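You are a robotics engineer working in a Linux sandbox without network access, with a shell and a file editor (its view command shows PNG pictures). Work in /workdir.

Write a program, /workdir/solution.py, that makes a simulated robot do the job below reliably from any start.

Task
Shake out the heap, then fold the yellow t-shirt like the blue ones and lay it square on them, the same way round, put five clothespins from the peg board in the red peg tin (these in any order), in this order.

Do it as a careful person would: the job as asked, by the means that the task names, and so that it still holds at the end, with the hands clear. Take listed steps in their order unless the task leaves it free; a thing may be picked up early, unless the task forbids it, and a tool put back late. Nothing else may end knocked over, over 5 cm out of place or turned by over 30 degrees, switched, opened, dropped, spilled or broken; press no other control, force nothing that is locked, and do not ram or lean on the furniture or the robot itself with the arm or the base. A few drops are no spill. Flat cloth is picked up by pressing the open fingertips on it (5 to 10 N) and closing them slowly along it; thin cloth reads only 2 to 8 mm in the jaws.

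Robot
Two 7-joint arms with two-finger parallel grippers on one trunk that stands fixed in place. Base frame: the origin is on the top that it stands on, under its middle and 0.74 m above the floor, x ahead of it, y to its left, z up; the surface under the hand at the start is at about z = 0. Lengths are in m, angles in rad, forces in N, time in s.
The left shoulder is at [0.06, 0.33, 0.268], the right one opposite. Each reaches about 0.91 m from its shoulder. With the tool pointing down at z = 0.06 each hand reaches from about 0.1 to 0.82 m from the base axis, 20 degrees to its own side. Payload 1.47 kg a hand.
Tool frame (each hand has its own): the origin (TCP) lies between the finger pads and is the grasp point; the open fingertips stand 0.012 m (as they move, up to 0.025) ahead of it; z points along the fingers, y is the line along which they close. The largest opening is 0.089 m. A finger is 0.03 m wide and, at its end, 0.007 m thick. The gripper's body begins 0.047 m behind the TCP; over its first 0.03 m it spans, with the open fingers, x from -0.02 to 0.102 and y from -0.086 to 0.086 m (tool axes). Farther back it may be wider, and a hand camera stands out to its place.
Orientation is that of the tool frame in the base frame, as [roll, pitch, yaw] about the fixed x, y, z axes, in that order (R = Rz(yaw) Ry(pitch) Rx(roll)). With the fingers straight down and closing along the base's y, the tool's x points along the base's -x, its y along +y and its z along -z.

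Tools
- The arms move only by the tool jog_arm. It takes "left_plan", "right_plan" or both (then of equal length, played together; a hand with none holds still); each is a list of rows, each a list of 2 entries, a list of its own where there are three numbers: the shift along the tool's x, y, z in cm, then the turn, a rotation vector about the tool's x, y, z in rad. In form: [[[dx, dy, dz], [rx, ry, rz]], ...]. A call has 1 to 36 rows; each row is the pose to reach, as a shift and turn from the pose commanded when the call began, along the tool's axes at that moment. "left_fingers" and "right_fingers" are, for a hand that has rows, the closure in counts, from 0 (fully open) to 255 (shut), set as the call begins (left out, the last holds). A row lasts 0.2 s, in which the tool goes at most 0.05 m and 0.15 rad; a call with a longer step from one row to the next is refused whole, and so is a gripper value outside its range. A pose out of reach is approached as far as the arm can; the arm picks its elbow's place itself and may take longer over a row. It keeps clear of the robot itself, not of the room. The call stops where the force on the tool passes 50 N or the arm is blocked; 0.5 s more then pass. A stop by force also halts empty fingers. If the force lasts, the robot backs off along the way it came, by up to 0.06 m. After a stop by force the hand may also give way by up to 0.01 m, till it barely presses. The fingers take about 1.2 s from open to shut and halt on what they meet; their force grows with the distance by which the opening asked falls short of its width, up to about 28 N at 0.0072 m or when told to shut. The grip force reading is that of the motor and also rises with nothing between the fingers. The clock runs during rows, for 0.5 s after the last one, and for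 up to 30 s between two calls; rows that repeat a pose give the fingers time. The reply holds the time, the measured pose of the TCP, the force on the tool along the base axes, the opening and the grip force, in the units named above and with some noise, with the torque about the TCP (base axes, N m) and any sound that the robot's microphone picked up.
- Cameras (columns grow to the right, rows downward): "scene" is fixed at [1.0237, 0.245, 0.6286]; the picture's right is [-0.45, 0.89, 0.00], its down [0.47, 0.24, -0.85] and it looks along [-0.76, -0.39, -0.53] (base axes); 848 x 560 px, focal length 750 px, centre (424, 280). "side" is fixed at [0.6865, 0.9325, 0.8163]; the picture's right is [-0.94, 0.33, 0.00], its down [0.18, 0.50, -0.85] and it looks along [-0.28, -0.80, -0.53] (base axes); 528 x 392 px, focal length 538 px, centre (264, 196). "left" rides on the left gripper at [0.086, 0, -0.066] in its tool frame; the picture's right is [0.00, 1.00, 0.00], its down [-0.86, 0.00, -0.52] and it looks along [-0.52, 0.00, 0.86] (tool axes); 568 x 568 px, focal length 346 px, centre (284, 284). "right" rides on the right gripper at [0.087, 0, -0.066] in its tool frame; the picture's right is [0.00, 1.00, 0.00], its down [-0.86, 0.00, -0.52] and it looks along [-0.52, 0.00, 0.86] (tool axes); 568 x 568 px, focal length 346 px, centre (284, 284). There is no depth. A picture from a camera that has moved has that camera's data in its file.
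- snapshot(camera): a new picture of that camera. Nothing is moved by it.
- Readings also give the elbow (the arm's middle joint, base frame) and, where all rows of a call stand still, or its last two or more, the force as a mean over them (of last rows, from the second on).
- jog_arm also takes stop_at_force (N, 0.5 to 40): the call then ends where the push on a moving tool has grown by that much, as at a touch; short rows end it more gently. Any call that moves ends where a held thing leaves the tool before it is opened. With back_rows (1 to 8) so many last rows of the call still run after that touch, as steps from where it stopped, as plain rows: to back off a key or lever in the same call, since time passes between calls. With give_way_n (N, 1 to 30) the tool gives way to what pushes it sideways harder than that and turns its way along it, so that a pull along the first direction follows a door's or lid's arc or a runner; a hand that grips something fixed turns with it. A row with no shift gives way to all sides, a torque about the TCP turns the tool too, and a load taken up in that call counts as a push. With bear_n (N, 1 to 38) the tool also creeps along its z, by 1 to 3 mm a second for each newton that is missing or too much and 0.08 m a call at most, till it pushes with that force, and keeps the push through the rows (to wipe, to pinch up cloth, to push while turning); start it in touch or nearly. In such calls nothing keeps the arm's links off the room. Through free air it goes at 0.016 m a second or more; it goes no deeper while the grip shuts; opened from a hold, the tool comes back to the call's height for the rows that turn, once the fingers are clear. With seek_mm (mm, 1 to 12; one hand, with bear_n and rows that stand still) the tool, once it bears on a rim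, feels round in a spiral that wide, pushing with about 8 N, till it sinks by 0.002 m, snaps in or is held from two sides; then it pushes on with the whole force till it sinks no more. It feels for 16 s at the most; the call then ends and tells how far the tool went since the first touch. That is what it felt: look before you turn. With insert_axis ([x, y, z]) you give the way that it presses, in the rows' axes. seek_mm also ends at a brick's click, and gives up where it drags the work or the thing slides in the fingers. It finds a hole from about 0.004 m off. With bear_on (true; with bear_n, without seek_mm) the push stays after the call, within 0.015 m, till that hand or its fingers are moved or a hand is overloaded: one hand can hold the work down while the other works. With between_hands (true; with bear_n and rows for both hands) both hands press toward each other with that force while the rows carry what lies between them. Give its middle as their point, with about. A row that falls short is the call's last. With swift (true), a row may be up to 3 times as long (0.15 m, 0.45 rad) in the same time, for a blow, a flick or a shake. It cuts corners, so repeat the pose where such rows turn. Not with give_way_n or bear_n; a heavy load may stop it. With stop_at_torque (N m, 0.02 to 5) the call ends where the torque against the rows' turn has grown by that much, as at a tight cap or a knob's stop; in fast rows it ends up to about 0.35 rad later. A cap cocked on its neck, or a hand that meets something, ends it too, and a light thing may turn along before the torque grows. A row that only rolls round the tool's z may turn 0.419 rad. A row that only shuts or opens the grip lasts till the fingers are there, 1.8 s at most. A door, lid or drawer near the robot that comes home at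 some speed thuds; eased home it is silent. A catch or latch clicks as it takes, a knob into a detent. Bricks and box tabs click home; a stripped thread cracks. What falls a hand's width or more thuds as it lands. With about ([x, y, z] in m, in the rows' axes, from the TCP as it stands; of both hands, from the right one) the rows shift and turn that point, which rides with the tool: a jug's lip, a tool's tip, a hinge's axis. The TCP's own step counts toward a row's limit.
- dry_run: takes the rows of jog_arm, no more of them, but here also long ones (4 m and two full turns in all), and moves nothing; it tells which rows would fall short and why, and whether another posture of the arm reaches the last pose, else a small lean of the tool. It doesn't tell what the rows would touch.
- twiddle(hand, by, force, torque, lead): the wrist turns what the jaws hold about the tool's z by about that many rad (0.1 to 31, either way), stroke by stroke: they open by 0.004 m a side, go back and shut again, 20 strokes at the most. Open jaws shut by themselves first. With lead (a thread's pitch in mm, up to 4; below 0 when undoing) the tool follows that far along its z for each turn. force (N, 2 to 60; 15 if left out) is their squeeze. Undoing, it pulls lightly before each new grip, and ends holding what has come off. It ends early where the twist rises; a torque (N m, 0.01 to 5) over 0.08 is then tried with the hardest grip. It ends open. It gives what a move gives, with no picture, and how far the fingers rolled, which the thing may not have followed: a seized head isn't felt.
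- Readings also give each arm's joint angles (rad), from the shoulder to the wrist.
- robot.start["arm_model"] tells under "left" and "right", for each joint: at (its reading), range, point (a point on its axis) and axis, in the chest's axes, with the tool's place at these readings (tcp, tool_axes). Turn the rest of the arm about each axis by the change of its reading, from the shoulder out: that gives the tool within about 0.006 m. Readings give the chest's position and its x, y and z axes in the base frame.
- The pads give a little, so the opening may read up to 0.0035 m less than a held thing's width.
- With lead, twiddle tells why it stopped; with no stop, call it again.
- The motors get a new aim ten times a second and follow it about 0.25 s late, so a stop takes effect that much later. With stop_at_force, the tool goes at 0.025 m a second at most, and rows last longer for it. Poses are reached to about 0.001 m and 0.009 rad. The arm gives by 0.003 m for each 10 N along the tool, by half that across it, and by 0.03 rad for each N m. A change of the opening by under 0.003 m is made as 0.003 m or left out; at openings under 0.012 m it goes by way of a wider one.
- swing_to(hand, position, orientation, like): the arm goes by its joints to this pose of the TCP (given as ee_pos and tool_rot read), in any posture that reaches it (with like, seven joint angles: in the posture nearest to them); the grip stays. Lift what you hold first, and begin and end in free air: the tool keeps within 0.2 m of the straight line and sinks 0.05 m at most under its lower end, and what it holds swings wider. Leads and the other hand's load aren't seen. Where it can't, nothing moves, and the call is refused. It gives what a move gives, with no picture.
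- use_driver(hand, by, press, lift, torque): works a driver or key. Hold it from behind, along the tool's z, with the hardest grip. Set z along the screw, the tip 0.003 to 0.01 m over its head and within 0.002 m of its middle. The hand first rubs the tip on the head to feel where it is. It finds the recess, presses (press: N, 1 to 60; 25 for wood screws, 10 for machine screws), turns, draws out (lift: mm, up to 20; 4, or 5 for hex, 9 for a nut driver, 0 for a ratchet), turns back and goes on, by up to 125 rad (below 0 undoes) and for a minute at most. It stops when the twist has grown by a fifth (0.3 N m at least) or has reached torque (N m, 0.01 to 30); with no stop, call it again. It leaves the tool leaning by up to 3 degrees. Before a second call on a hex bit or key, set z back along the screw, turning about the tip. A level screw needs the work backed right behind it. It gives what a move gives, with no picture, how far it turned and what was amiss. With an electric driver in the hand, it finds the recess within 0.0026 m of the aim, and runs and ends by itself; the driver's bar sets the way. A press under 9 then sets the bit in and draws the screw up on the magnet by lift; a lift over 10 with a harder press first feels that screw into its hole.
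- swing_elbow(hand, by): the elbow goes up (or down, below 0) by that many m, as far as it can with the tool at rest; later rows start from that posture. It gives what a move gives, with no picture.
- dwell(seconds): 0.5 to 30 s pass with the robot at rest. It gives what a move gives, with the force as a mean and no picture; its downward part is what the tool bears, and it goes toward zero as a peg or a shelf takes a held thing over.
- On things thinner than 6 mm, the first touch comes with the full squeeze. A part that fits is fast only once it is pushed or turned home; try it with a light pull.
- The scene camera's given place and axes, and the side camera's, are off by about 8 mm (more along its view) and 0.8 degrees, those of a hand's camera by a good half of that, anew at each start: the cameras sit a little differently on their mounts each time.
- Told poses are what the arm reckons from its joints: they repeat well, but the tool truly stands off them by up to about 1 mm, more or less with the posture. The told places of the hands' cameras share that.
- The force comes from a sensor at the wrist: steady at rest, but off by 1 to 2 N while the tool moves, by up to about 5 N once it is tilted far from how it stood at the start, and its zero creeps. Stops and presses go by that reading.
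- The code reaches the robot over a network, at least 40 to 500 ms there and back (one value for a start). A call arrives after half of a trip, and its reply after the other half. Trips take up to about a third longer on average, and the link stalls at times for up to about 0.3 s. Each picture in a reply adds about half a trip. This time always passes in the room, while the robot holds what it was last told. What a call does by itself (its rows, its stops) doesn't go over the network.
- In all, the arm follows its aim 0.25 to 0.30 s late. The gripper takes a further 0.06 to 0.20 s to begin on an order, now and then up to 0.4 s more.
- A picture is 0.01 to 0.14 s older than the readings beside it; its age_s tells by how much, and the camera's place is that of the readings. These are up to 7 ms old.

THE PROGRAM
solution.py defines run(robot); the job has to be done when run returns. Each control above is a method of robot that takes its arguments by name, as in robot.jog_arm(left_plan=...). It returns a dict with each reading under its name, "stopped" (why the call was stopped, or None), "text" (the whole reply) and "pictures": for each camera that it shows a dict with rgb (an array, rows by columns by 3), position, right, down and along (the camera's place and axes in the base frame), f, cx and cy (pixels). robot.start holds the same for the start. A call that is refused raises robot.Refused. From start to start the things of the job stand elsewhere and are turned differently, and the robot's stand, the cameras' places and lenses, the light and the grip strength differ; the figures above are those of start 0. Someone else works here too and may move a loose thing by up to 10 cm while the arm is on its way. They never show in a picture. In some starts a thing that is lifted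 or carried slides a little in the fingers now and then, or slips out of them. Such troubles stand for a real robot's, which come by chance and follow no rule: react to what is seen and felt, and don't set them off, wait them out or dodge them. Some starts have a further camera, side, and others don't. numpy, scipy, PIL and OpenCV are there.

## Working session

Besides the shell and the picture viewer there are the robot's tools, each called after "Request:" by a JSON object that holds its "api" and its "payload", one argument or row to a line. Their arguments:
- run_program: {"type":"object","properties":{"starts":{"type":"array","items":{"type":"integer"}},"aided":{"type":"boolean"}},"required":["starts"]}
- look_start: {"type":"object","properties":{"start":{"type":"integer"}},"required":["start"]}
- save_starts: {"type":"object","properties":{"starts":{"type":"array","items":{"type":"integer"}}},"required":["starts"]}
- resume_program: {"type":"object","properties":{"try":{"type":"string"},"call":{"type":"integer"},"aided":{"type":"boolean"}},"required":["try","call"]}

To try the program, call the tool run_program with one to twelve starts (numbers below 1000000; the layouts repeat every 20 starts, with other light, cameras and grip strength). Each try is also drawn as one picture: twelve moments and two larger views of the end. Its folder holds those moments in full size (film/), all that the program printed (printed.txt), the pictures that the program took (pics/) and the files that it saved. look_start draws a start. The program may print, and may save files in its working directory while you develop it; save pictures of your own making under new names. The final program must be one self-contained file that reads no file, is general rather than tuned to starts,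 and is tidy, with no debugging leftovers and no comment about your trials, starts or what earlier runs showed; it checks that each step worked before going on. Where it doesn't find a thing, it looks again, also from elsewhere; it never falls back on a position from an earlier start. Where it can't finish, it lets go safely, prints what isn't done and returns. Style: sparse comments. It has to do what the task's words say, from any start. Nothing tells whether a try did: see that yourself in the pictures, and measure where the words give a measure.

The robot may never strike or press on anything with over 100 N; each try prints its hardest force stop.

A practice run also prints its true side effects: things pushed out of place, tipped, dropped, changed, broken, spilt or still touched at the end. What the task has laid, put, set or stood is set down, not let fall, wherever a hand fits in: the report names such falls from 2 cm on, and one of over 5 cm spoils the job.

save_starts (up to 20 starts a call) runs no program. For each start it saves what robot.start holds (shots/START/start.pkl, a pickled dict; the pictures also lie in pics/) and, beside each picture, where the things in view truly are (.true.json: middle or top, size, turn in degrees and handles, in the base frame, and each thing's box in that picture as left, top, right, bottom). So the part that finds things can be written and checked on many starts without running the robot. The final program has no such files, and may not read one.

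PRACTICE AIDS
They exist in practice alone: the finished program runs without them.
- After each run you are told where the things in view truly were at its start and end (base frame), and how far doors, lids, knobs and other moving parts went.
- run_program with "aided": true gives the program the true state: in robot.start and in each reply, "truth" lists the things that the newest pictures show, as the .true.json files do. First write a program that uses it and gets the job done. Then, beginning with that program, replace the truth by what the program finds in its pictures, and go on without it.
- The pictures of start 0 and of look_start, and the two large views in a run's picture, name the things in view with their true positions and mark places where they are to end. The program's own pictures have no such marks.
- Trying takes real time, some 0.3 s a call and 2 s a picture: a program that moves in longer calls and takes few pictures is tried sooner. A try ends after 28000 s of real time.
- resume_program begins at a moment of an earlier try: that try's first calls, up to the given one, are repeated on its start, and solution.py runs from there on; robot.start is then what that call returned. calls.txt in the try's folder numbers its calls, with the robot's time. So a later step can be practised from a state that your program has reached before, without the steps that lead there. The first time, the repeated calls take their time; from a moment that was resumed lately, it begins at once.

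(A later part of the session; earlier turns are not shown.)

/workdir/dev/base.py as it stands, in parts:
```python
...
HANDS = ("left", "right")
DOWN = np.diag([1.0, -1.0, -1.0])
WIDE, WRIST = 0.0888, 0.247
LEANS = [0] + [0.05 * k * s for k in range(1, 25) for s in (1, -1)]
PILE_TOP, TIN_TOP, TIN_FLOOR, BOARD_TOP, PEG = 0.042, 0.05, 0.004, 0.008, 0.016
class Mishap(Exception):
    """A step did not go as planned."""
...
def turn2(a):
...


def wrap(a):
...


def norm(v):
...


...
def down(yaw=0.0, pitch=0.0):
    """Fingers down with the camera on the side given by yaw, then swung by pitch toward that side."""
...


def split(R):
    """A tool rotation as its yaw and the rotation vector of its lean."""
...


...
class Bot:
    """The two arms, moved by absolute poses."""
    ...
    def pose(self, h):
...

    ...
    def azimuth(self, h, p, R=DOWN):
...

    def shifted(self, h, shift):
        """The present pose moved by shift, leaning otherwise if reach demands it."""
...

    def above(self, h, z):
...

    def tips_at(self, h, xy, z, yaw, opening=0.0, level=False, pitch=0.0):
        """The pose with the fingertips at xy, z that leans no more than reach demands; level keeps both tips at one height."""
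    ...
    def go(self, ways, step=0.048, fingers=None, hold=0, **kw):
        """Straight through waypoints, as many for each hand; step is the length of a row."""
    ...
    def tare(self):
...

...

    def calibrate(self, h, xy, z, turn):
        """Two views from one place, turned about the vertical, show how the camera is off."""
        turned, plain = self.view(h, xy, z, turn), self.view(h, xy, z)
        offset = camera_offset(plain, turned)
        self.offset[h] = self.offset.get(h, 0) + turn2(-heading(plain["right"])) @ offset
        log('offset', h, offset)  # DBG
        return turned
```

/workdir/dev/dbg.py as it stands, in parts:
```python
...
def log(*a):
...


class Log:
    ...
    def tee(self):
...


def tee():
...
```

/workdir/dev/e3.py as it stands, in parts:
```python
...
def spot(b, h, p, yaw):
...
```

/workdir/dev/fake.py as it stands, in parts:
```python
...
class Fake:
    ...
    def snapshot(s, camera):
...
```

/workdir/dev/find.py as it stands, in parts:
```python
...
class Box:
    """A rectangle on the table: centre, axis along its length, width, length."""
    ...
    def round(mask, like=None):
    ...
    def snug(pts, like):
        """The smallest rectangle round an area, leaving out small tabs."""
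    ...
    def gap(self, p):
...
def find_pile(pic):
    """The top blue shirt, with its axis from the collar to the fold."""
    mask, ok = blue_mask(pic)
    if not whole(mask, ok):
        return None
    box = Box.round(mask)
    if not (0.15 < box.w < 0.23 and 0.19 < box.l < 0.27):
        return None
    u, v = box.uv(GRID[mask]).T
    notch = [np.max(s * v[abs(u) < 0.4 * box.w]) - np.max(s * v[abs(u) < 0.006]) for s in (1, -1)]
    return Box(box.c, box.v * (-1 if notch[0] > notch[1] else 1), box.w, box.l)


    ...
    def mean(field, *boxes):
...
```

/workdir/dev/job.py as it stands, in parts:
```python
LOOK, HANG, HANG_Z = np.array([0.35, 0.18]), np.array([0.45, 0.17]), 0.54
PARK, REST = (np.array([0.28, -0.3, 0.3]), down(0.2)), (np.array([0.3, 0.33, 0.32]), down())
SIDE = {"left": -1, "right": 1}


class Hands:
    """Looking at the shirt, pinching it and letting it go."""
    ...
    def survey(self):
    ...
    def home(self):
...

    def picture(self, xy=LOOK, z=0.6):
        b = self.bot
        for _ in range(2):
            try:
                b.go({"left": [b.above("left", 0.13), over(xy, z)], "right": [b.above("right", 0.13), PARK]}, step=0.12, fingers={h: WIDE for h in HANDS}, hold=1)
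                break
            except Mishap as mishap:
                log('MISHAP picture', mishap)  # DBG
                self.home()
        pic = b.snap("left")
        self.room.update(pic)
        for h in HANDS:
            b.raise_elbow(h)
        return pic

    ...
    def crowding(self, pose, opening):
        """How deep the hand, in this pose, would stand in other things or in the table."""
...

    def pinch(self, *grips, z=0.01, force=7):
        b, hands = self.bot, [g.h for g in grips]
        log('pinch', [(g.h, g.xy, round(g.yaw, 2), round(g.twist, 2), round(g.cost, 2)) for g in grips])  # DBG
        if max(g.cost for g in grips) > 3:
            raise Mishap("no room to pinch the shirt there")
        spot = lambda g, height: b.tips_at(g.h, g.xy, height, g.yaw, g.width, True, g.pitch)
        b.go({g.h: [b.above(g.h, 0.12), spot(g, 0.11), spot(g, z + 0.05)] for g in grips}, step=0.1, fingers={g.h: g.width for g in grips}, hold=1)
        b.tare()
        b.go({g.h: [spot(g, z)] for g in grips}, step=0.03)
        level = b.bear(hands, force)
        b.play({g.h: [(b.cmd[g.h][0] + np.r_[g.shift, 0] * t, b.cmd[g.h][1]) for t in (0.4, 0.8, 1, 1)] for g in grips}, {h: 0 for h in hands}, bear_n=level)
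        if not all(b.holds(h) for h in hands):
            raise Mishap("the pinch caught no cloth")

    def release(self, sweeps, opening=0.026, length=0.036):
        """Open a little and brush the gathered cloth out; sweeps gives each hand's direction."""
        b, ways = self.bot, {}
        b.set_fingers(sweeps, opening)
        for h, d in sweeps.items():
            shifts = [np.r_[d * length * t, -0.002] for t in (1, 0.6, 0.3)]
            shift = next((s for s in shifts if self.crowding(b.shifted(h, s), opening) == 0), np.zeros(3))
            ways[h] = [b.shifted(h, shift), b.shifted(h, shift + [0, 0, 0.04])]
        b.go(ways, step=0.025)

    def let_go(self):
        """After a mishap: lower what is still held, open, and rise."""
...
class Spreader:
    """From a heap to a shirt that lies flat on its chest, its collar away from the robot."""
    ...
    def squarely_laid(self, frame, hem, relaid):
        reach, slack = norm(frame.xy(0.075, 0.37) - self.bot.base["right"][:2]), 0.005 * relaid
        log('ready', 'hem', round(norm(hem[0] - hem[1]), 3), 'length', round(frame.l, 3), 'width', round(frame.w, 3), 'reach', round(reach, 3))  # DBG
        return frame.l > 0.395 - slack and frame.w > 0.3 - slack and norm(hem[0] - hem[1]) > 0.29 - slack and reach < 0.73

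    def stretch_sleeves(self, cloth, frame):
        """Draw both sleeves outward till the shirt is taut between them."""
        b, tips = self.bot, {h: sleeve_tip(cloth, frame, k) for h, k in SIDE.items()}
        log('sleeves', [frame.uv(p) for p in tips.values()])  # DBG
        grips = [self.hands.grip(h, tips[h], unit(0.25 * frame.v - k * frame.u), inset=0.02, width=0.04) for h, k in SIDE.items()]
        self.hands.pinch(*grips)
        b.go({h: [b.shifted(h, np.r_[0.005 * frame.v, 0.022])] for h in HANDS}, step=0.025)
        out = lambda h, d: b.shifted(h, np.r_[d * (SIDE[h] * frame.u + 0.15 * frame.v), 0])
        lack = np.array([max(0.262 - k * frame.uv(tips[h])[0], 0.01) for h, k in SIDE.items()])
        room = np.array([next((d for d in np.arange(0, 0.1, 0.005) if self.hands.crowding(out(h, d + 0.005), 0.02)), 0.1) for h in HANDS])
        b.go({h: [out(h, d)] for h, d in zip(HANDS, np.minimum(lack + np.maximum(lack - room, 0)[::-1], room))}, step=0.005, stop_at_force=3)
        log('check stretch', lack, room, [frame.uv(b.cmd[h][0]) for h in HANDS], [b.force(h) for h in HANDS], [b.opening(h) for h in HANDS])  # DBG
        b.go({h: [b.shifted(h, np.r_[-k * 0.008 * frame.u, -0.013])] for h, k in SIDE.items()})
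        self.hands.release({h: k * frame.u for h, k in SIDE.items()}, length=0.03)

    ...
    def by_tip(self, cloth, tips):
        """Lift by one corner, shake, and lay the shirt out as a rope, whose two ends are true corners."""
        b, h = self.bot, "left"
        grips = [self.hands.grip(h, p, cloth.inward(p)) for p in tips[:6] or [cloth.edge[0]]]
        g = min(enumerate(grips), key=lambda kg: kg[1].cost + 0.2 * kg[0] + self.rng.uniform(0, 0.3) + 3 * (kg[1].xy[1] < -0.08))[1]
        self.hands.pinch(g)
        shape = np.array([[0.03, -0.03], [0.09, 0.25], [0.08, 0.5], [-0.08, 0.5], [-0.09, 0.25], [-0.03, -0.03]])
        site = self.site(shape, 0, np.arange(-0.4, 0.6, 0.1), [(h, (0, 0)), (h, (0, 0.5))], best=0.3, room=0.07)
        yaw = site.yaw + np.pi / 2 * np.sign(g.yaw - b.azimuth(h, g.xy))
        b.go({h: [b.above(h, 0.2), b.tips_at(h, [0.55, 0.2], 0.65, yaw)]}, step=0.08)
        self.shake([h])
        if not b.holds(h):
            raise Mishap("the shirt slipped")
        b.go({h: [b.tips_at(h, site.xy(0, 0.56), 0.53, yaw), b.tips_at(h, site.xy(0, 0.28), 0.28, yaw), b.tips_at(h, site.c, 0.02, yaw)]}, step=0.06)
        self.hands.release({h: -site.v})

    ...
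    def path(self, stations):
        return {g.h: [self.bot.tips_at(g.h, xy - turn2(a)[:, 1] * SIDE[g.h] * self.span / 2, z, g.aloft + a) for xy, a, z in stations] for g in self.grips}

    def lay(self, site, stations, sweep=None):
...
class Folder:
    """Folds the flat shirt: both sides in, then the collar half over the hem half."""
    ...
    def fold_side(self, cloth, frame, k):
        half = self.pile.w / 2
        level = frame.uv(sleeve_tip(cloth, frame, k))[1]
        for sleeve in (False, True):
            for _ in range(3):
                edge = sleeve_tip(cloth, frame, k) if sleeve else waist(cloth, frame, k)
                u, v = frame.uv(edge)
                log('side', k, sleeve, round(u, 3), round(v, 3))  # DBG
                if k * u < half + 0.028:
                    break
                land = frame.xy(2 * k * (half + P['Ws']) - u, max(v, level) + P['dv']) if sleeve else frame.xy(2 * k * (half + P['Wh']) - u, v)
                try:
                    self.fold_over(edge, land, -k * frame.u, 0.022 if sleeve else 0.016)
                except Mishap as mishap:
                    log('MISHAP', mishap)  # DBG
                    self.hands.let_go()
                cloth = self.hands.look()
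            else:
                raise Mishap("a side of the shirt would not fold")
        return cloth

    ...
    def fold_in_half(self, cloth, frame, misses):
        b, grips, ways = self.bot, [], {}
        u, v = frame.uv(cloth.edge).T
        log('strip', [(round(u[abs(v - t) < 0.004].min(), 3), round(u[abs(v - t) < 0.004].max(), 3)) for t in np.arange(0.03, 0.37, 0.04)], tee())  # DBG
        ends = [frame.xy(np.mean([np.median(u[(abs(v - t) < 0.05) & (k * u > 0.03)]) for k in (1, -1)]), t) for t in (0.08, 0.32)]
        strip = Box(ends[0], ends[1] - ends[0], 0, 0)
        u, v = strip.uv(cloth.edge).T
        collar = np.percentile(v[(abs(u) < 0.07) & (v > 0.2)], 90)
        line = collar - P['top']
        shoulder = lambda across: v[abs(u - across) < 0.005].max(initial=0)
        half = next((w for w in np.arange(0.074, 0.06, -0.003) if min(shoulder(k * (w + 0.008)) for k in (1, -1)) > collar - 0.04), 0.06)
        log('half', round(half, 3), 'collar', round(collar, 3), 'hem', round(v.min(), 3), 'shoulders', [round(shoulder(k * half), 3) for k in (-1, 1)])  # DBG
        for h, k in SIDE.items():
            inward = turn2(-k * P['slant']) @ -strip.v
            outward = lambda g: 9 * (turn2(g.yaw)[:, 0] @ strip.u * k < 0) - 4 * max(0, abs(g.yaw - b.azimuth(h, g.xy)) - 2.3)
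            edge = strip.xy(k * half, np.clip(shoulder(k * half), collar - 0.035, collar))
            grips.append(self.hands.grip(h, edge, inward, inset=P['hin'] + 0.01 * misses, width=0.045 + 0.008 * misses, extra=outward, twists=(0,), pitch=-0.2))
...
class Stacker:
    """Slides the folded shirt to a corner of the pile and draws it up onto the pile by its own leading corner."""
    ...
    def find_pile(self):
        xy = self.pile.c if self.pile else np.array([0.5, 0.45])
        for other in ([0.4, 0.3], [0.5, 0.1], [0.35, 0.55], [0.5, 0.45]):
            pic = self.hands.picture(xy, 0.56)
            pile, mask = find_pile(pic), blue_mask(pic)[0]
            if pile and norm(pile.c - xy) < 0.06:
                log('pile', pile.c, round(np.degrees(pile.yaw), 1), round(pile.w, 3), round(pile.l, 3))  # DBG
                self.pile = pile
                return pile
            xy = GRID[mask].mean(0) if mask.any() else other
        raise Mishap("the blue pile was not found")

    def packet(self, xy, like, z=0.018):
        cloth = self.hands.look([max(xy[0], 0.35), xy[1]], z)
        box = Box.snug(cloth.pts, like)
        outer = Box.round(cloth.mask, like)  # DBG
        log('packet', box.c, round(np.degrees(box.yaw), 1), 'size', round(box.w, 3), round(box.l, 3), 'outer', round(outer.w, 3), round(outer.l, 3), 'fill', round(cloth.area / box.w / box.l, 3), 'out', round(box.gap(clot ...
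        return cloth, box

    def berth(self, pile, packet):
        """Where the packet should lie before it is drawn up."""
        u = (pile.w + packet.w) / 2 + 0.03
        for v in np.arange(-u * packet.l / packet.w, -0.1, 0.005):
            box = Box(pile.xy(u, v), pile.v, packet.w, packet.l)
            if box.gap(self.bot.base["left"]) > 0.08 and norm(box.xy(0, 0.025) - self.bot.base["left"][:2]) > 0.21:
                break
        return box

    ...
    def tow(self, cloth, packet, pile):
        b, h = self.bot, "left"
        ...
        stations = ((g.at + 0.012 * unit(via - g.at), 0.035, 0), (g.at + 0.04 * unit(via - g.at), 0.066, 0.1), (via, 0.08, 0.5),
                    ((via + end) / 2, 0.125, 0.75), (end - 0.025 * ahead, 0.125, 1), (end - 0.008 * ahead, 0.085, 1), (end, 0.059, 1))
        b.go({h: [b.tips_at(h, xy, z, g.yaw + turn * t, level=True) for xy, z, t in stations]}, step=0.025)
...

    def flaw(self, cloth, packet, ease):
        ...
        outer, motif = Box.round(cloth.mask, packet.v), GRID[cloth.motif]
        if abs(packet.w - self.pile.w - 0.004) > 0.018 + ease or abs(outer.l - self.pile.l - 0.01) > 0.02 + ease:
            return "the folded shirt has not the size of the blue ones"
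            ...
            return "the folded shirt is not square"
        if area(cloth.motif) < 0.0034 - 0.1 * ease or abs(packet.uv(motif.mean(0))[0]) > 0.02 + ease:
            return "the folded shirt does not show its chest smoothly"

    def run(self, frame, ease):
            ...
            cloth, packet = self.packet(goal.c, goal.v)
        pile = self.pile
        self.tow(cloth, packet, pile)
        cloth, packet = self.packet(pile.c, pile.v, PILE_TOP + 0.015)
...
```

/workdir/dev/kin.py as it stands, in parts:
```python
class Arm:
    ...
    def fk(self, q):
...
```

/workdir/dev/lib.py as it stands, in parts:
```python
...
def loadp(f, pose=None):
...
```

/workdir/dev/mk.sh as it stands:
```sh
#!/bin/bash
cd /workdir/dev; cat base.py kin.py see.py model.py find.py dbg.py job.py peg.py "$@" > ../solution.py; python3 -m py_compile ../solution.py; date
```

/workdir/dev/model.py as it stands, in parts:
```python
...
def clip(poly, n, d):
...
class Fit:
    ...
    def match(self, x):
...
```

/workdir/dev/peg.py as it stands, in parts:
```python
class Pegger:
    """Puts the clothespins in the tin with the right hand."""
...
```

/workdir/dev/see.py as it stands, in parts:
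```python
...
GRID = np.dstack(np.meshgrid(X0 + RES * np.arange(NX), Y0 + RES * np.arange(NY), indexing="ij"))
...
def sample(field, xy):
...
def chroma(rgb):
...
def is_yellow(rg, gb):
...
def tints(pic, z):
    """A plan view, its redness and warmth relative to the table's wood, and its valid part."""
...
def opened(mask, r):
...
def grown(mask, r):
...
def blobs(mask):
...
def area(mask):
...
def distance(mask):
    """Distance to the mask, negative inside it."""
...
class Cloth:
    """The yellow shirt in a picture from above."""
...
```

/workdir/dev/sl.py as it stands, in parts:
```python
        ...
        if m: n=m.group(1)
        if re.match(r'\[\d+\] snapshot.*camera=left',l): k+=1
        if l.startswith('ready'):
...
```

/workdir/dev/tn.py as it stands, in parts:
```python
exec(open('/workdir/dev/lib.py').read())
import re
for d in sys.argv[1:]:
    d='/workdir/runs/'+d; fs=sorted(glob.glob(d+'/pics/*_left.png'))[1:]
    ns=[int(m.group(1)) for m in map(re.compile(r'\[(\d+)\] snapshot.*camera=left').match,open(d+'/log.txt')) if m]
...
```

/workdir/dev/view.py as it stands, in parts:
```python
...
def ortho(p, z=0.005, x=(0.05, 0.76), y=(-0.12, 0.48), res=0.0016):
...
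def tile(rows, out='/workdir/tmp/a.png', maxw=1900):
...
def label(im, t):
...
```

View /workdir/tmp/a.png

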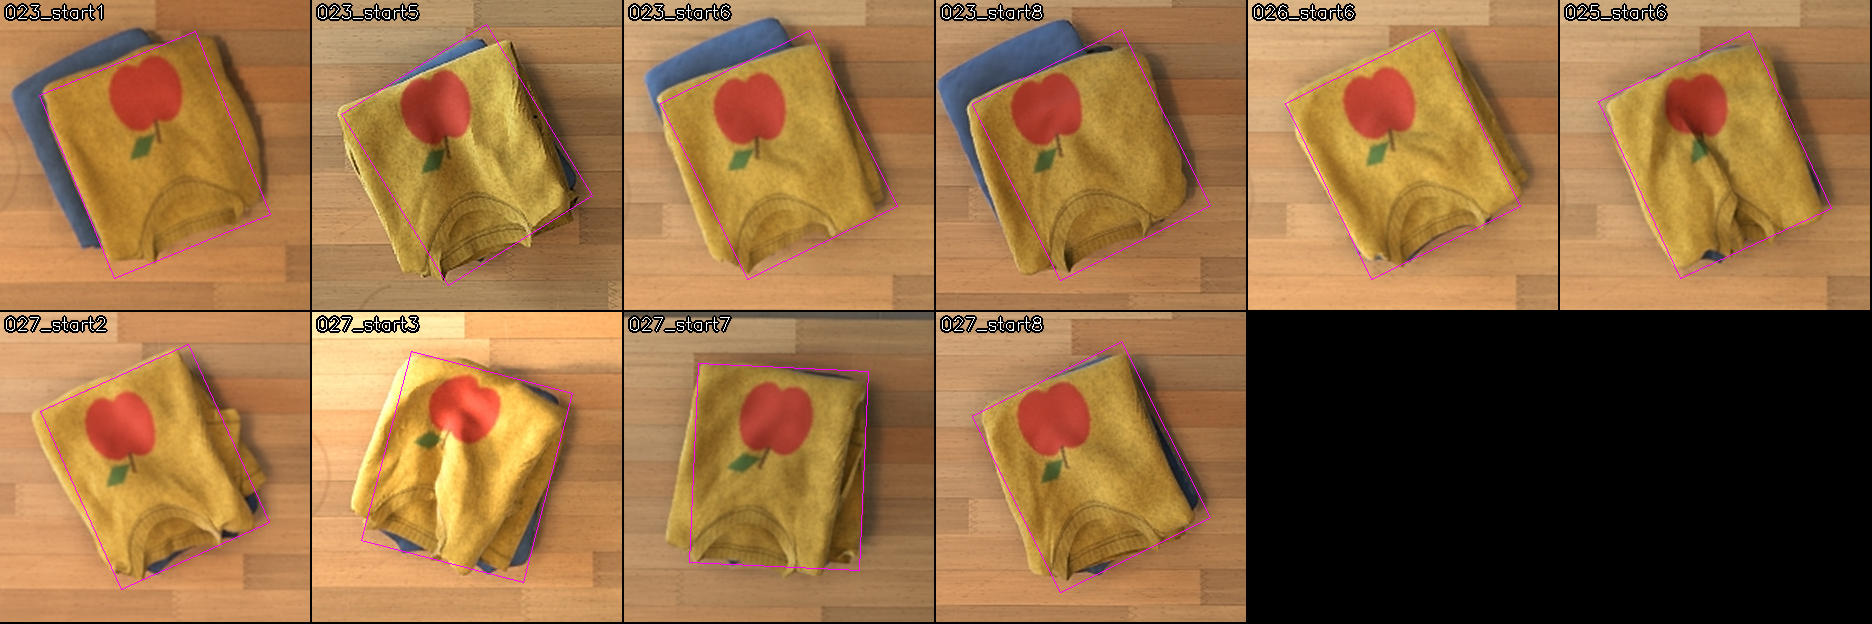

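```bash
cd /workdir/runs && for f in 023*/log.txt 027*/log.txt; do echo $f; grep -h "^ready\|^sleeves\|^check stretch\|^half\|^FOLD" $f | cut -c1-210; grep -h "^packet" $f | head -1 | cut -c1-120; done
```

```text
023_start0/log.txt
023_start1/log.txt
ready sleeves 0.202 length 0.436 width 0.316 reach 0.669
FOLD
half 0.074 collar 0.348 hem -0.088 shoulders [(0.341), (0.338)]
packet [0.312 0.178] -2.1 size 0.203 0.212 outer 0.208 0.218 fill 0.955 out 0.006 motif 0.0039 [0.007 0.053] 
023_start2/log.txt
023_start3/log.txt
023_start4/log.txt
ready sleeves 0.187 length 0.447 width 0.305 reach 0.631
FOLD
half 0.074 collar 0.361 hem -0.084 shoulders [(0.337), (0.352)]
ready sleeves 0.204 length 0.442 width 0.323 reach 0.645
FOLD
half 0.074 collar 0.355 hem -0.086 shoulders [(0.349), (0.339)]
packet [0.343 0.171] -18.9 size 0.231 0.209 outer 0.239 0.215 fill 0.947 out 0.004 motif 0.0042 [-0.002  0.069] 
023_start5/log.txt
ready sleeves 0.186 length 0.431 width 0.318 reach 0.708
FOLD
half 0.074 collar 0.346 hem -0.093 shoulders [(0.338), (0.335)]
packet [0.315 0.238] -1.7 size 0.2 0.211 outer 0.206 0.222 fill 0.955 out 0.011 motif 0.0041 [0.008 0.056] 
023_start6/log.txt
ready sleeves 0.19 length 0.417 width 0.319 reach 0.68
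FOLD
half 0.074 collar 0.331 hem -0.097 shoulders [(0.325), (0.323)]
packet [0.295 0.199] 2.2 size 0.197 0.21 outer 0.203 0.222 fill 0.948 out 0.011 motif 0.004 [0.004 0.047] 
023_start7/log.txt
ready sleeves 0.187 length 0.426 width 0.291 reach 0.674
FOLD
half 0.06 collar 0.351 hem -0.072 shoulders [(0.327), (0.339)]
ready sleeves 0.198 length 0.443 width 0.311 reach 0.674
FOLD
half 0.074 collar 0.357 hem -0.087 shoulders [(0.345), (0.337)]
packet [0.371 0.183] -24.6 size 0.233 0.201 outer 0.245 0.214 fill 0.883 out 0.011 motif 0.0041 [-0.013  0.057] 
023_start8/log.txt
ready sleeves 0.193 length 0.435 width 0.31 reach 0.672
FOLD
half 0.074 collar 0.352 hem -0.09 shoulders [(0.329), (0.331)]
ready sleeves 0.2 length 0.406 width 0.312 reach 0.654
FOLD
half 0.074 collar 0.321 hem -0.096 shoulders [(0.314), (0.301)]
packet [0.313 0.176] -7.3 size 0.219 0.209 outer 0.228 0.22 fill 0.916 out 0.008 motif 0.0037 [0.01  0.063] 
023_start9/log.txt
ready sleeves 0.188 length 0.434 width 0.311 reach 0.661
FOLD
half 0.074 collar 0.348 hem -0.087 shoulders [(0.338), (0.331)]
ready sleeves 0.163 length 0.439 width 0.315 reach 0.648
ready sleeves 0.163 length 0.434 width 0.318 reach 0.645
ready sleeves 0.217 length 0.435 width 0.32 reach 0.662
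FOLD
half 0.074 collar 0.347 hem -0.087 shoulders [(0.337), (0.334)]
half 0.074 collar 0.341 hem -0.087 shoulders [(0.328), (0.328)]
half 0.074 collar 0.337 hem -0.087 shoulders [(0.322), (0.324)]
packet [0.327 0.196] -9.9 size 0.231 0.208 outer 0.24 0.216 fill 0.919 out 0.005 motif 0.0026 [0.004 0.056] 
027_start0/log.txt
ready hem 0.315 length 0.438 width 0.322 reach 0.658
sleeves [([-0.195,  0.36 ]), ([0.247, 0.327])]
check stretch [0.067 0.015] [0.1  0.08] [([-0.227,  0.378]), ([0.239, 0.34 ])] [([-0.4, -2.4,  0.3]), ([ 1. ,  2.4, -0.3])] [0.0019, 0.0025]
ready hem 0.315 length 0.411 width 0.321 reach 0.701
FOLD
half 0.074 collar 0.338 hem -0.09 shoulders [(0.333), (0.325)]
packet [0.315 0.238] -6.6 size 0.196 0.205 outer 0.201 0.215 fill 0.951 out 0.006 motif 0.0032 [-0.001  0.045] 
027_start2/log.txt
ready hem 0.275 length 0.419 width 0.31 reach 0.675
ready hem 0.3 length 0.417 width 0.312 reach 0.675
sleeves [([-0.197,  0.286]), ([0.199, 0.344])]
check stretch [0.065 0.063] [0.065 0.1  ] [([-0.204,  0.311]), ([0.207, 0.357])] [([-0.3, -1.9, -0.3]), ([ 0.4,  2.1, -0.2])] [0.0051, 0.0032]
ready hem 0.294 length 0.4 width 0.311 reach 0.677
FOLD
half 0.074 collar 0.329 hem -0.087 shoulders [(0.311), (0.322)]
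packet [0.323 0.26 ] -15.7 size 0.175 0.206 outer 0.195 0.212 fill 0.943 out 0.012 motif 0.0039 [-0.004  0.043] 
027_start3/log.txt
ready hem 0.317 length 0.421 width 0.318 reach 0.662
sleeves [([-0.246,  0.316]), ([0.192, 0.316])]
check stretch [0.016 0.07 ] [0.065 0.1  ] [([-0.236,  0.33 ]), ([0.225, 0.333])] [([-0.7, -2.6, -0.1]), ([ 0.9,  2.1, -0.1])] [0.0027, 0.0024]
ready hem 0.314 length 0.41 width 0.317 reach 0.653
FOLD
half 0.071 collar 0.335 hem -0.086 shoulders [(0.326), (0.326)]
packet [0.312 0.196] -10.7 size 0.181 0.216 outer 0.187 0.226 fill 0.947 out 0.01 motif 0.0039 [-0.006  0.046] 
027_start4/log.txt
ready hem 0.317 length 0.438 width 0.323 reach 0.627
sleeves [([-0.248,  0.329]), ([0.198, 0.337])]
check stretch [0.014 0.064] [0.1 0.1] [([-0.236,  0.35 ]), ([0.229, 0.356])] [([-1.4, -2.6,  0.3]), ([ 0.6,  2.7, -0.1])] [0.0035, 0.0023]
ready hem 0.317 length 0.397 width 0.319 reach 0.635
FOLD
half 0.074 collar 0.323 hem -0.086 shoulders [(0.3), (0.317)]
packet [0.321 0.167] -14.0 size 0.218 0.215 outer 0.232 0.223 fill 0.929 out 0.01 motif 0.0042 [0.008 0.045] 
027_start7/log.txt
ready hem 0.318 length 0.421 width 0.318 reach 0.659
sleeves [([-0.188,  0.341]), ([0.202, 0.274])]
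check stretch [0.074 0.06 ] [0.1 0.1] [([-0.201,  0.356]), ([0.205, 0.281])] [([-1. , -2.5, -0.2]), ([1.3, 1.9, 0.1])] [0.0027, 0.0033]
ready hem 0.31 length 0.405 width 0.321 reach 0.675
FOLD
half 0.074 collar 0.333 hem -0.091 shoulders [(0.324), (0.313)]
packet [0.376 0.171] -16.6 size 0.182 0.208 outer 0.186 0.214 fill 0.949 out 0.004 motif 0.0038 [0.005 0.044] 
027_start8/log.txt
ready hem 0.316 length 0.426 width 0.318 reach 0.664
sleeves [([-0.247,  0.321]), ([0.194, 0.278])]
check stretch [0.015 0.068] [0.07 0.1 ] [([-0.238,  0.334]), ([0.227, 0.296])] [([-0.3, -2.4,  0.2]), ([0.3, 2.4, 0.2])] [0.0023, 0.003]
ready hem 0.315 length 0.393 width 0.316 reach 0.679
ready hem 0.312 length 0.428 width 0.318 reach 0.669
FOLD
half 0.074 collar 0.345 hem -0.088 shoulders [(0.34), (0.329)]
packet [0.313 0.178] -3.9 size 0.171 0.201 outer 0.175 0.208 fill 0.958 out 0.006 motif 0.0042 [0.    0.053] 
```

```bash
cd /workdir/dev && cat view.py | head -40; cat > cr.py <<'EOF'
exec(open('/workdir/dev/lib.py').read())
import re
def crease(cloth, box):
    rg, gb = chroma(cloth.rgb)
    uv = box.uv(GRID)
    plain = ~grown(~is_yellow(rg, gb), 5) & (box.gap(GRID) < -0.022) & (norm(uv + [0, box.l / 2]) > 0.085)
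    light = np.log(cloth.rgb[..., :2].astype(np.float32).sum(2) + 20)
    g = ndi.gaussian_gradient_magnitude(light, 1.5)
    return np.percentile(g[plain], [50, 90, 97]), g * plain
rows=[]
for d in sorted(glob.glob('/workdir/runs/02[3-9]*'))+sorted(glob.glob('/workdir/runs/03*')):
    if not os.path.exists(d+'/log.txt'): continue
    fs=sorted(glob.glob(d+'/pics/*_left.png'))
    k=0; items=[]
    n0=len(fs)-sum(1 for l in open(d+'/log.txt') if re.match(r'\[\d+\] snapshot.*camera=left',l))
    for l in open(d+'/log.txt'):
        if re.match(r'\[\d+\] snapshot.*camera=left',l): k+=1
        m=re.match(r'packet \[(.*?)\] (\S+) ',l)
        if m: items.append([fs[n0+k-1],np.radians(float(m.group(2))),0.018])
        if l.startswith('RESULT'): items[-1][2]=0.057
    for i,(f,a,z) in enumerate(items):
        if i and z<0.05: continue
        c=Cloth(loadp(f),z); B=Box.snug(c.pts,turn2(a)[:,0]); s,g=crease(c,B)
        im=ortho(loadp(f),z,x=(B.c[0]-0.15,B.c[0]+0.15),y=(B.c[1]-0.15,B.c[1]+0.15),res=0.00125)
        rows.append((s[2],label(im,'%s %s %.0f %.0f %.0f'%(d.split('/')[-1].replace('start',''),'P' if z>0.05 else 'T',*(1000*s)))))
rows.sort(key=lambda r:r[0]); ims=[r[1] for r in rows]
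tile([ims[i:i+8] for i in range(0,len(ims),8)])
EOF
python3 cr.py
```

```text
import sys, json, glob, os, numpy as np, cv2
exec(open('/workdir/dev/base.py').read())
def load(f):
    p = {k: np.array(v) if isinstance(v, list) else v for k, v in json.load(open(f[:-4] + '.json')).items()}
    p['rgb'] = cv2.imread(f)[..., ::-1].copy(); return p
def pics(run, cam='*'):
    return [f for f in sorted(glob.glob(f'/workdir/runs/{run}/pics/*_{cam}.png')) if not os.path.basename(f).startswith('000')]
def ortho(p, z=0.005, x=(0.05, 0.76), y=(-0.12, 0.48), res=0.0016):
    X, Y = np.meshgrid(np.arange(x[1], x[0], -res), np.arange(y[1], y[0], -res), indexing='ij')
    uv = project(p, np.dstack([X, Y, X * 0 + z])).astype(np.float32)
    return cv2.remap(p['rgb'], uv[..., 0], uv[..., 1], cv2.INTER_CUBIC)
def tile(rows, out='/workdir/tmp/a.png', maxw=1900):
    H = max(i.shape[0] for r in rows for i in r)
    rows = [np.hstack([np.pad(i, ((0, H - i.shape[0]), (0, 2), (0, 0))) for i in r]) for r in rows]
    W = max(r.shape[1] for r in rows)
    g = np.vstack([np.pad(r, ((0, 2), (0, W - r.shape[1]), (0, 0))) for r in rows])
    s = min(1, maxw / g.shape[1], 1500 / g.shape[0])
    if s < 1: g = cv2.resize(g, None, fx=s, fy=s, interpolation=cv2.INTER_AREA)
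    cv2.imwrite(out, g[..., ::-1])
def label(im, t):
    im = np.ascontiguousarray(im).copy(); cv2.putText(im, str(t), (4, 18), 0, 0.6, (0, 0, 0), 3); cv2.putText(im, str(t), (4, 18), 0, 0.6, (255, 255, 255), 1); return im
```

View /workdir/tmp/a.png

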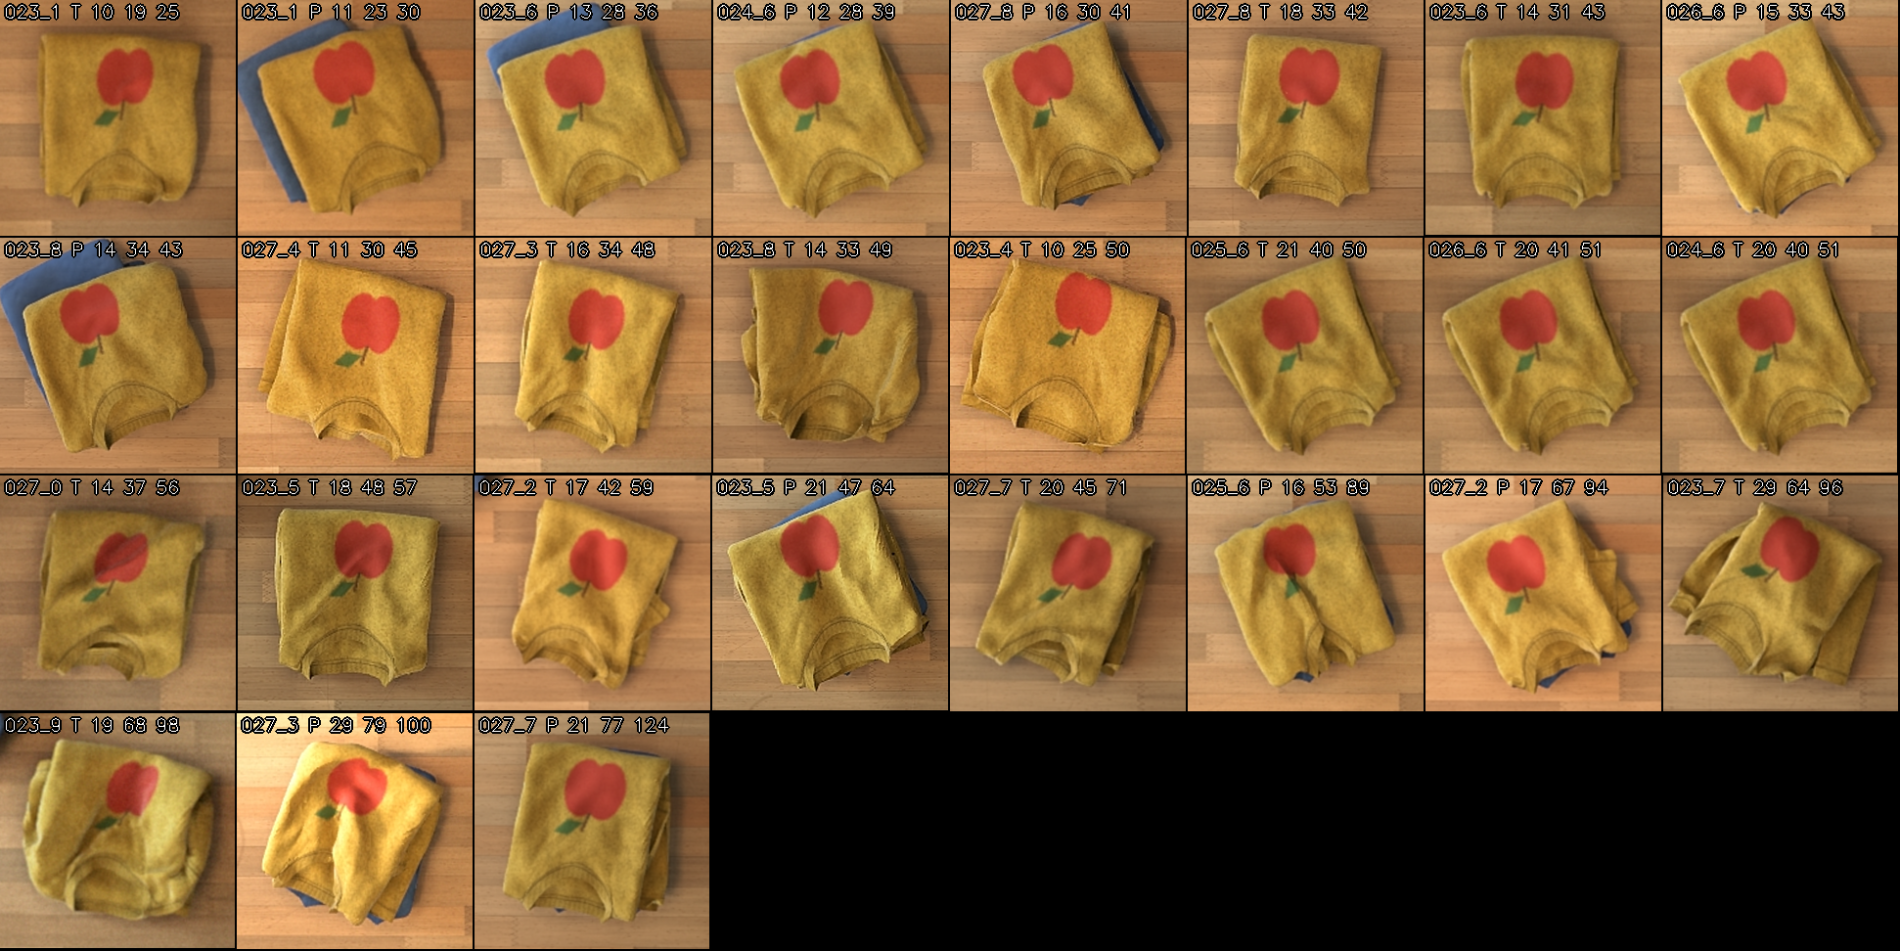

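```bash
cd /workdir/dev && cp job.py job_v27.py && cp base.py base_v27.py && cp find.py find_v27.py && python3 - <<'EOF'
import re
def sub(f, pairs):
    s=open(f).read()
    for a,b in pairs:
        assert s.count(a)==1,(f,a,s.count(a))
        s=s.replace(a,b)
    open(f,'w').write(s)

sub('base.py',[('''    def calibrate(self''','''    def clear_mast(self, h):
        """With the tool at rest, lift an elbow that has swung in toward the mast."""
        joints = self.arm[h].fk(np.array(self.last[h + "_joint angles"]))[2]
        forearm = np.linspace(joints[3], joints[5], 20)
        if norm(forearm[:, :2] + np.outer(forearm[:, 2], [MAST_LEAN, 0])).min() < 0.16:
            try:
                self.last = self.robot.swing_elbow(hand=h, by=0.2)
            except self.robot.Refused as refusal:
                raise Mishap(f"the elbow is too near the mast: {refusal}")

    def calibrate(self'''),
('WIDE, WRIST = 0.0888, 0.247','WIDE, WRIST, MAST_LEAN = 0.0888, 0.247, 0.185')])

sub('find.py',[('''    if not (0.15 < box.w < 0.23 and 0.19 < box.l < 0.27):
        return None
''','''    if not (0.15 < box.w < 0.25 and 0.19 < box.l < 0.29):
        return None
'''),
('''    return Box(box.c, box.v * (-1 if notch[0] > notch[1] else 1), box.w, box.l)
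''','''    # The rounded rims lie in shadow and add to the size that is seen.
    return Box(box.c, box.v * (-1 if notch[0] > notch[1] else 1), box.w + 0.005, box.l + 0.011)


def creases(cloth, box):
    """How steep the shading on a folded shirt is, away from its rim, collar and motif."""
    plain = ~grown(~is_yellow(*chroma(cloth.rgb)), 5) & (box.gap(GRID) < -0.022) & (norm(GRID - box.xy(0, -box.l / 2)) > 0.085)
    light = np.log(cloth.rgb[..., :2].astype(np.float32).sum(2) + 20)
    return np.percentile(ndi.gaussian_gradient_magnitude(light, 1.5)[plain], 97) if plain.any() else 1.0


def blue_beyond(cloth, box):
    """How far blue cloth shows beyond a folded shirt."""
    _, _, warm, ok = tints(cloth.pic, PILE_TOP - 0.006)
    blue = opened(ok & (warm < -0.74), 2)
    gaps = [box.gap(GRID[blob]) for blob in blobs(blue & (box.gap(GRID) < 0.07))]
    return max((g.max() for g in gaps if g.min() < 0.01), default=0.0)
''')])

sub('job.py',[
('np.array([0.28, -0.3, 0.3]), down(0.2)','np.array([0.44, -0.3, 0.3]), down(0.1)'),
('''    def pinch(self, *grips, z=0.01, force=7):''','''    def top_grip(self, cloth):
        """A pinch in the middle of the shirt, for when there is no room at its edges."""
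        xy = GRID[np.unravel_index(np.argmin(distance(cloth.mask)), cloth.mask.shape)]
        yaw = self.bot.azimuth("left", xy) + 0.01
        return SimpleNamespace(h="left", xy=xy, shift=np.zeros(2), yaw=yaw, width=0.06, pitch=0.0, twist=0, cost=0)

    def pinch(self, *grips, z=0.01, force=7):'''),
('''        b.tare()
        b.go({g.h: [spot(g, z)] for g in grips}, step=0.03)''','''        for h in hands:
            b.clear_mast(h)
        b.tare()
        b.go({g.h: [spot(g, z)] for g in grips}, step=0.03)'''),
('self.crowding(b.shifted(h, s), opening) == 0','self.crowding(b.shifted(h, s), opening + 0.016) == 0'),
('''        b.go({h: [b.shifted(h, np.r_[0.005 * frame.v, 0.022])] for h in HANDS}, step=0.025)
        out = lambda h, d: b.shifted(h, np.r_[d * (SIDE[h] * frame.u + 0.15 * frame.v), 0])''','''        b.go({h: [b.shifted(h, [0, 0, 0.014])] for h in HANDS}, step=0.025)
        out = lambda h, d: b.shifted(h, np.r_[d * SIDE[h] * frame.u, 0])'''),
('step=0.005, stop_at_force=3)','step=0.005, stop_at_force=P["pull"])'),
('np.r_[-k * 0.008 * frame.u, -0.013]','np.r_[-k * 0.006 * frame.u, -0.005]'),
('frame.l > 0.395 - slack','frame.l > 0.405 - slack'),
('''        self.hands.pinch(g)
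        shape = np.array([[0.03''','''        on_top = g.cost > 3
        g = self.hands.top_grip(cloth) if on_top else g
        self.hands.pinch(g, z=0.07 if sample(self.room.to_thing, g.xy) < 0.01 else 0.01)
        shape = np.array([[0.03'''),
('''        b.go({h: [b.above(h, 0.2), b.tips_at(h, [0.55, 0.2], 0.65, yaw)]}, step=0.08)''','''        b.go({h: [b.tips_at(h, g.xy, 0.42, g.yaw) if on_top else b.above(h, 0.2), b.tips_at(h, [0.55, 0.2], 0.65, yaw)]}, step=0.08)'''),
('''        return {g.h: [self.bot.tips_at(g.h, xy - turn2(a)[:, 1] * SIDE[g.h] * self.span / 2, z, g.aloft + a) for xy, a, z in stations] for g in self.grips}
''','''        def pose(g, middle, a, z):
            xy = middle - turn2(a)[:, 1] * SIDE[g.h] * self.span / 2
            az = self.bot.azimuth(g.h, xy)
            return self.bot.tips_at(g.h, xy, z, np.clip(g.aloft + a, az - 2.7, az + 2.7))
        return {g.h: [pose(g, *station) for station in stations] for g in self.grips}
'''),
('if k * u < half + 0.028:','if k * u < half + 0.026:'),
("line = collar - P['top']","line = collar - self.pile.l - P['top']"),
('''            if pile and norm(pile.c - xy) < 0.06:
                log('pile', pile.c, round(np.degrees(pile.yaw), 1), round(pile.w, 3), round(pile.l, 3))  # DBG
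                self.pile = pile
                return pile
''','''            if pile and norm(pile.c - xy) < 0.06:
                log('pile', pile.c, round(np.degrees(pile.yaw), 1), round(pile.w, 3), round(pile.l, 3))  # DBG
                first = self.pile or pile
                self.pile = Box(pile.c, max((pile.v, -pile.v, pile.u, -pile.u), key=lambda v: v @ first.v), first.w, first.l)
                return self.pile
'''),
("'motif', round(area(cloth.motif), 4), box.uv(GRID[cloth.motif].mean(0)), tee())","'motif', round(area(cloth.motif), 4), box.uv(GRID[cloth.motif].mean(0)), 'creases', round(creases(cloth, box), 3), tee())"),
('u = (pile.w + packet.w) / 2 + 0.03','u = (pile.w + packet.w) / 2 + 0.028'),
('''((via + end) / 2, 0.125, 0.75), (end - 0.025 * ahead, 0.125, 1), (end - 0.008 * ahead, 0.085, 1)''','''((via + end) / 2, P['high'], 0.75), (end - 0.025 * ahead, P['high'], 1), (end - 0.008 * ahead, 0.08, 1)'''),
('''        if abs(packet.w - self.pile.w - 0.004) > 0.018 + ease or abs(outer.l - self.pile.l - 0.01) > 0.02 + ease:''',
 '''        if max(abs(size) for box in (packet, outer) for size in (box.w - self.pile.w, box.l - self.pile.l)) > 0.02 + ease:'''),
('''        if area(cloth.motif) < 0.0034 - 0.1 * ease or abs(packet.uv(motif.mean(0))[0]) > 0.02 + ease:
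            return "the folded shirt does not show its chest smoothly"
''','''        if area(cloth.motif) < 0.0034 - 0.1 * ease or abs(packet.uv(motif.mean(0))[0]) > 0.018 + ease:
            return "the folded shirt does not show its chest in the middle"
        if creases(cloth, packet) > 0.075 + 7 * ease:
            return "the folded shirt is not smooth"

    def misfit(self, cloth, packet, ease):
        """What keeps the folded shirt from lying square on the pile."""
        uv, half = self.pile.uv(cloth.edge), np.array([self.pile.w, self.pile.l]) / 2
        edges, blue = np.r_[uv.max(0) - half, -uv.min(0) - half], blue_beyond(cloth, packet)
        turn = wrap(packet.yaw - self.pile.yaw)
        log('RESULT off', self.pile.uv(packet.c), 'turn', round(np.degrees(turn), 1), 'edges', edges, 'blue', round(blue, 3), self.flaw(cloth, packet, 0))  # DBG
        if abs(turn) > 0.115 + 10 * ease or max(abs(edges).max(), blue) > 0.02 + ease:
            return "the folded shirt does not lie square on the pile"
'''),
])
s=open('job.py').read()
i=s.index("        pile = self.pile\n        self.tow(")
s=s[:i]+'''        self.tow(cloth, packet, self.pile)
        cloth, packet = self.packet(self.pile.c, self.pile.v, PILE_TOP + 0.015)
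        flaw = self.misfit(cloth, packet, ease) or self.flaw(cloth, packet, ease)
        if flaw:
            raise Mishap(flaw)
'''
open('job.py','w').write(s)
EOF
cat > main.py <<'EOF'


P = dict(Ws=-0.0055, Wh=0.0035, dv=0.01, top=0.02, hin=0.028, slant=0.15, wide=0.004, fan=0.25, turn=-0.01, lead=[-0.007, 0.006], tries=16, high=0.105, pull=2.0)


def do_shirt(hands):
    """Spread, fold and stack the shirt; start over, with wider margins each time, while the result is not neat."""
    stacker = Stacker(hands)
    hands.survey()
    stacker.find_pile()
    for ease in EASES:
        try:
            cloth, frame = Spreader(hands).run()
            log('FOLD', ease)  # DBG
            Folder(hands, stacker.pile).run(cloth, frame)
            return stacker.run(frame, ease)
        except Mishap as mishap:
            log('redo', mishap)  # DBG
            trouble = mishap
            hands.let_go()
    raise trouble


def run(robot):
    robot = Log(robot)  # DBG
    bot = Bot(robot)
    hands, left_to_do = Hands(bot), "the yellow shirt is not folded and stacked, and the clothespins are not in the tin"
    try:
        do_shirt(hands)
        left_to_do = "not all five clothespins are in the tin"
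        if P.get('pegs'):  # DBG
            Pegger(bot).run()
        print("Done.")
    except Mishap as mishap:
        print(f"Not done: {left_to_do} ({mishap}).")
        hands.let_go()
    hands.rest()
EOF
python3 - <<'EOF'
s=open('/workdir/dev/job.py').read()
s=s.replace('SIDE = {"left": -1, "right": 1}\n','SIDE = {"left": -1, "right": 1}\nEASES = (0, 0, 0.001, 0.002, 0.003, 0.004, 0.005, 0.007, 0.012)\n')
s=s.replace('''    def picture(self''','''    def rest(self):
        b = self.bot
        try:
            b.go({"left": [b.above("left", 0.2), REST], "right": [b.above("right", 0.14), PARK]}, step=0.1)
        except Mishap:
            self.home()

    def picture(self''')
open('/workdir/dev/job.py','w').write(s)
EOF
./mk.sh main.py; cat fake.py
```

```text
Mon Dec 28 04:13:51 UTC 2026
# stand-in for the robot, to catch slips in the code before a slow run
import sys, pickle, glob, os
os.chdir('/workdir/tmp')
exec(open('/workdir/solution.py').read())
exec(open('/workdir/dev/view.py').read().replace("exec(open('/workdir/dev/base.py').read())",""))
class Fake:
    class Refused(Exception): pass
    def __init__(s, seq):
        s.start = pickle.load(open('/workdir/shots/12/start.pkl', 'rb')); s.r = dict(s.start); s.seq = seq; s.t = 0
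    def set(s, h, p, R):
        s.r[h + '_ee_pos'] = p.round(4).tolist(); s.r[h + '_tool_rot'] = Rot.from_matrix(R).as_euler('xyz').tolist(); s.r[h + '_joint angles'] = [0, 0, 0, 1.5, 0, 1, 0]
    def jog_arm(s, **kw):
        s.r = dict(s.r)
        for h in HANDS:
            if h + '_plan' not in kw: continue
            p0, R0 = np.array(s.r[h + '_ee_pos']), Rot.from_euler('xyz', s.r[h + '_tool_rot']).as_matrix(); pp, RR = p0, R0
            k = 3 if kw.get('swift') else 1
            assert 1 <= len(kw[h + '_plan']) <= 36
            for d, r in kw[h + '_plan']:
                p, R = p0 + R0 @ np.array(d) / 100, R0 @ rot(r)
                assert np.linalg.norm(p - pp) <= 0.05 * k + 1e-6 and Rot.from_matrix(RR.T @ R).magnitude() <= 0.15 * k + 1e-6, (h, np.linalg.norm(p - pp), Rot.from_matrix(RR.T @ R).magnitude())
                s.set(h, p, R); pp, RR = p, R
            if h + '_fingers' in kw: s.r[h + '_opening'] = max(0.004, 0.0888 * (1 - kw[h + '_fingers'] / 255))
            s.r[h + '_wrist_force'] = [0, 0, kw.get('bear_n', 0)]
        return s.r
    def swing_to(s, hand, position, orientation, like):
        s.r = dict(s.r); s.set(hand, np.array(position), Rot.from_euler('xyz', orientation).as_matrix()); return s.r
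    def dwell(s, seconds): return s.r
    def snapshot(s, camera):
        return {'text': 'taken', 'pictures': {camera: load(s.seq.pop(0) if len(s.seq) > 1 else s.seq[0]) if camera in HANDS else None}}
if __name__ == '__main__':
    import re
    d = '/workdir/runs/' + sys.argv[1]; fs = sorted(glob.glob(d + '/pics/*_left.png'))[1:]
    ns = [int(m.group(1)) for m in map(re.compile(r'\[(\d+)\] snapshot.*camera=left').match, open(d + '/log.txt')) if m]
    seq = []
    for a in sys.argv[2:]:
        lo, hi = (a + '-' + a).split('-')[:2]
        seq += [f for f, n in zip(fs, ns) if int(lo) <= n <= int(hi)]
    open('log.txt', 'w').close()
    run(Fake(seq))
```

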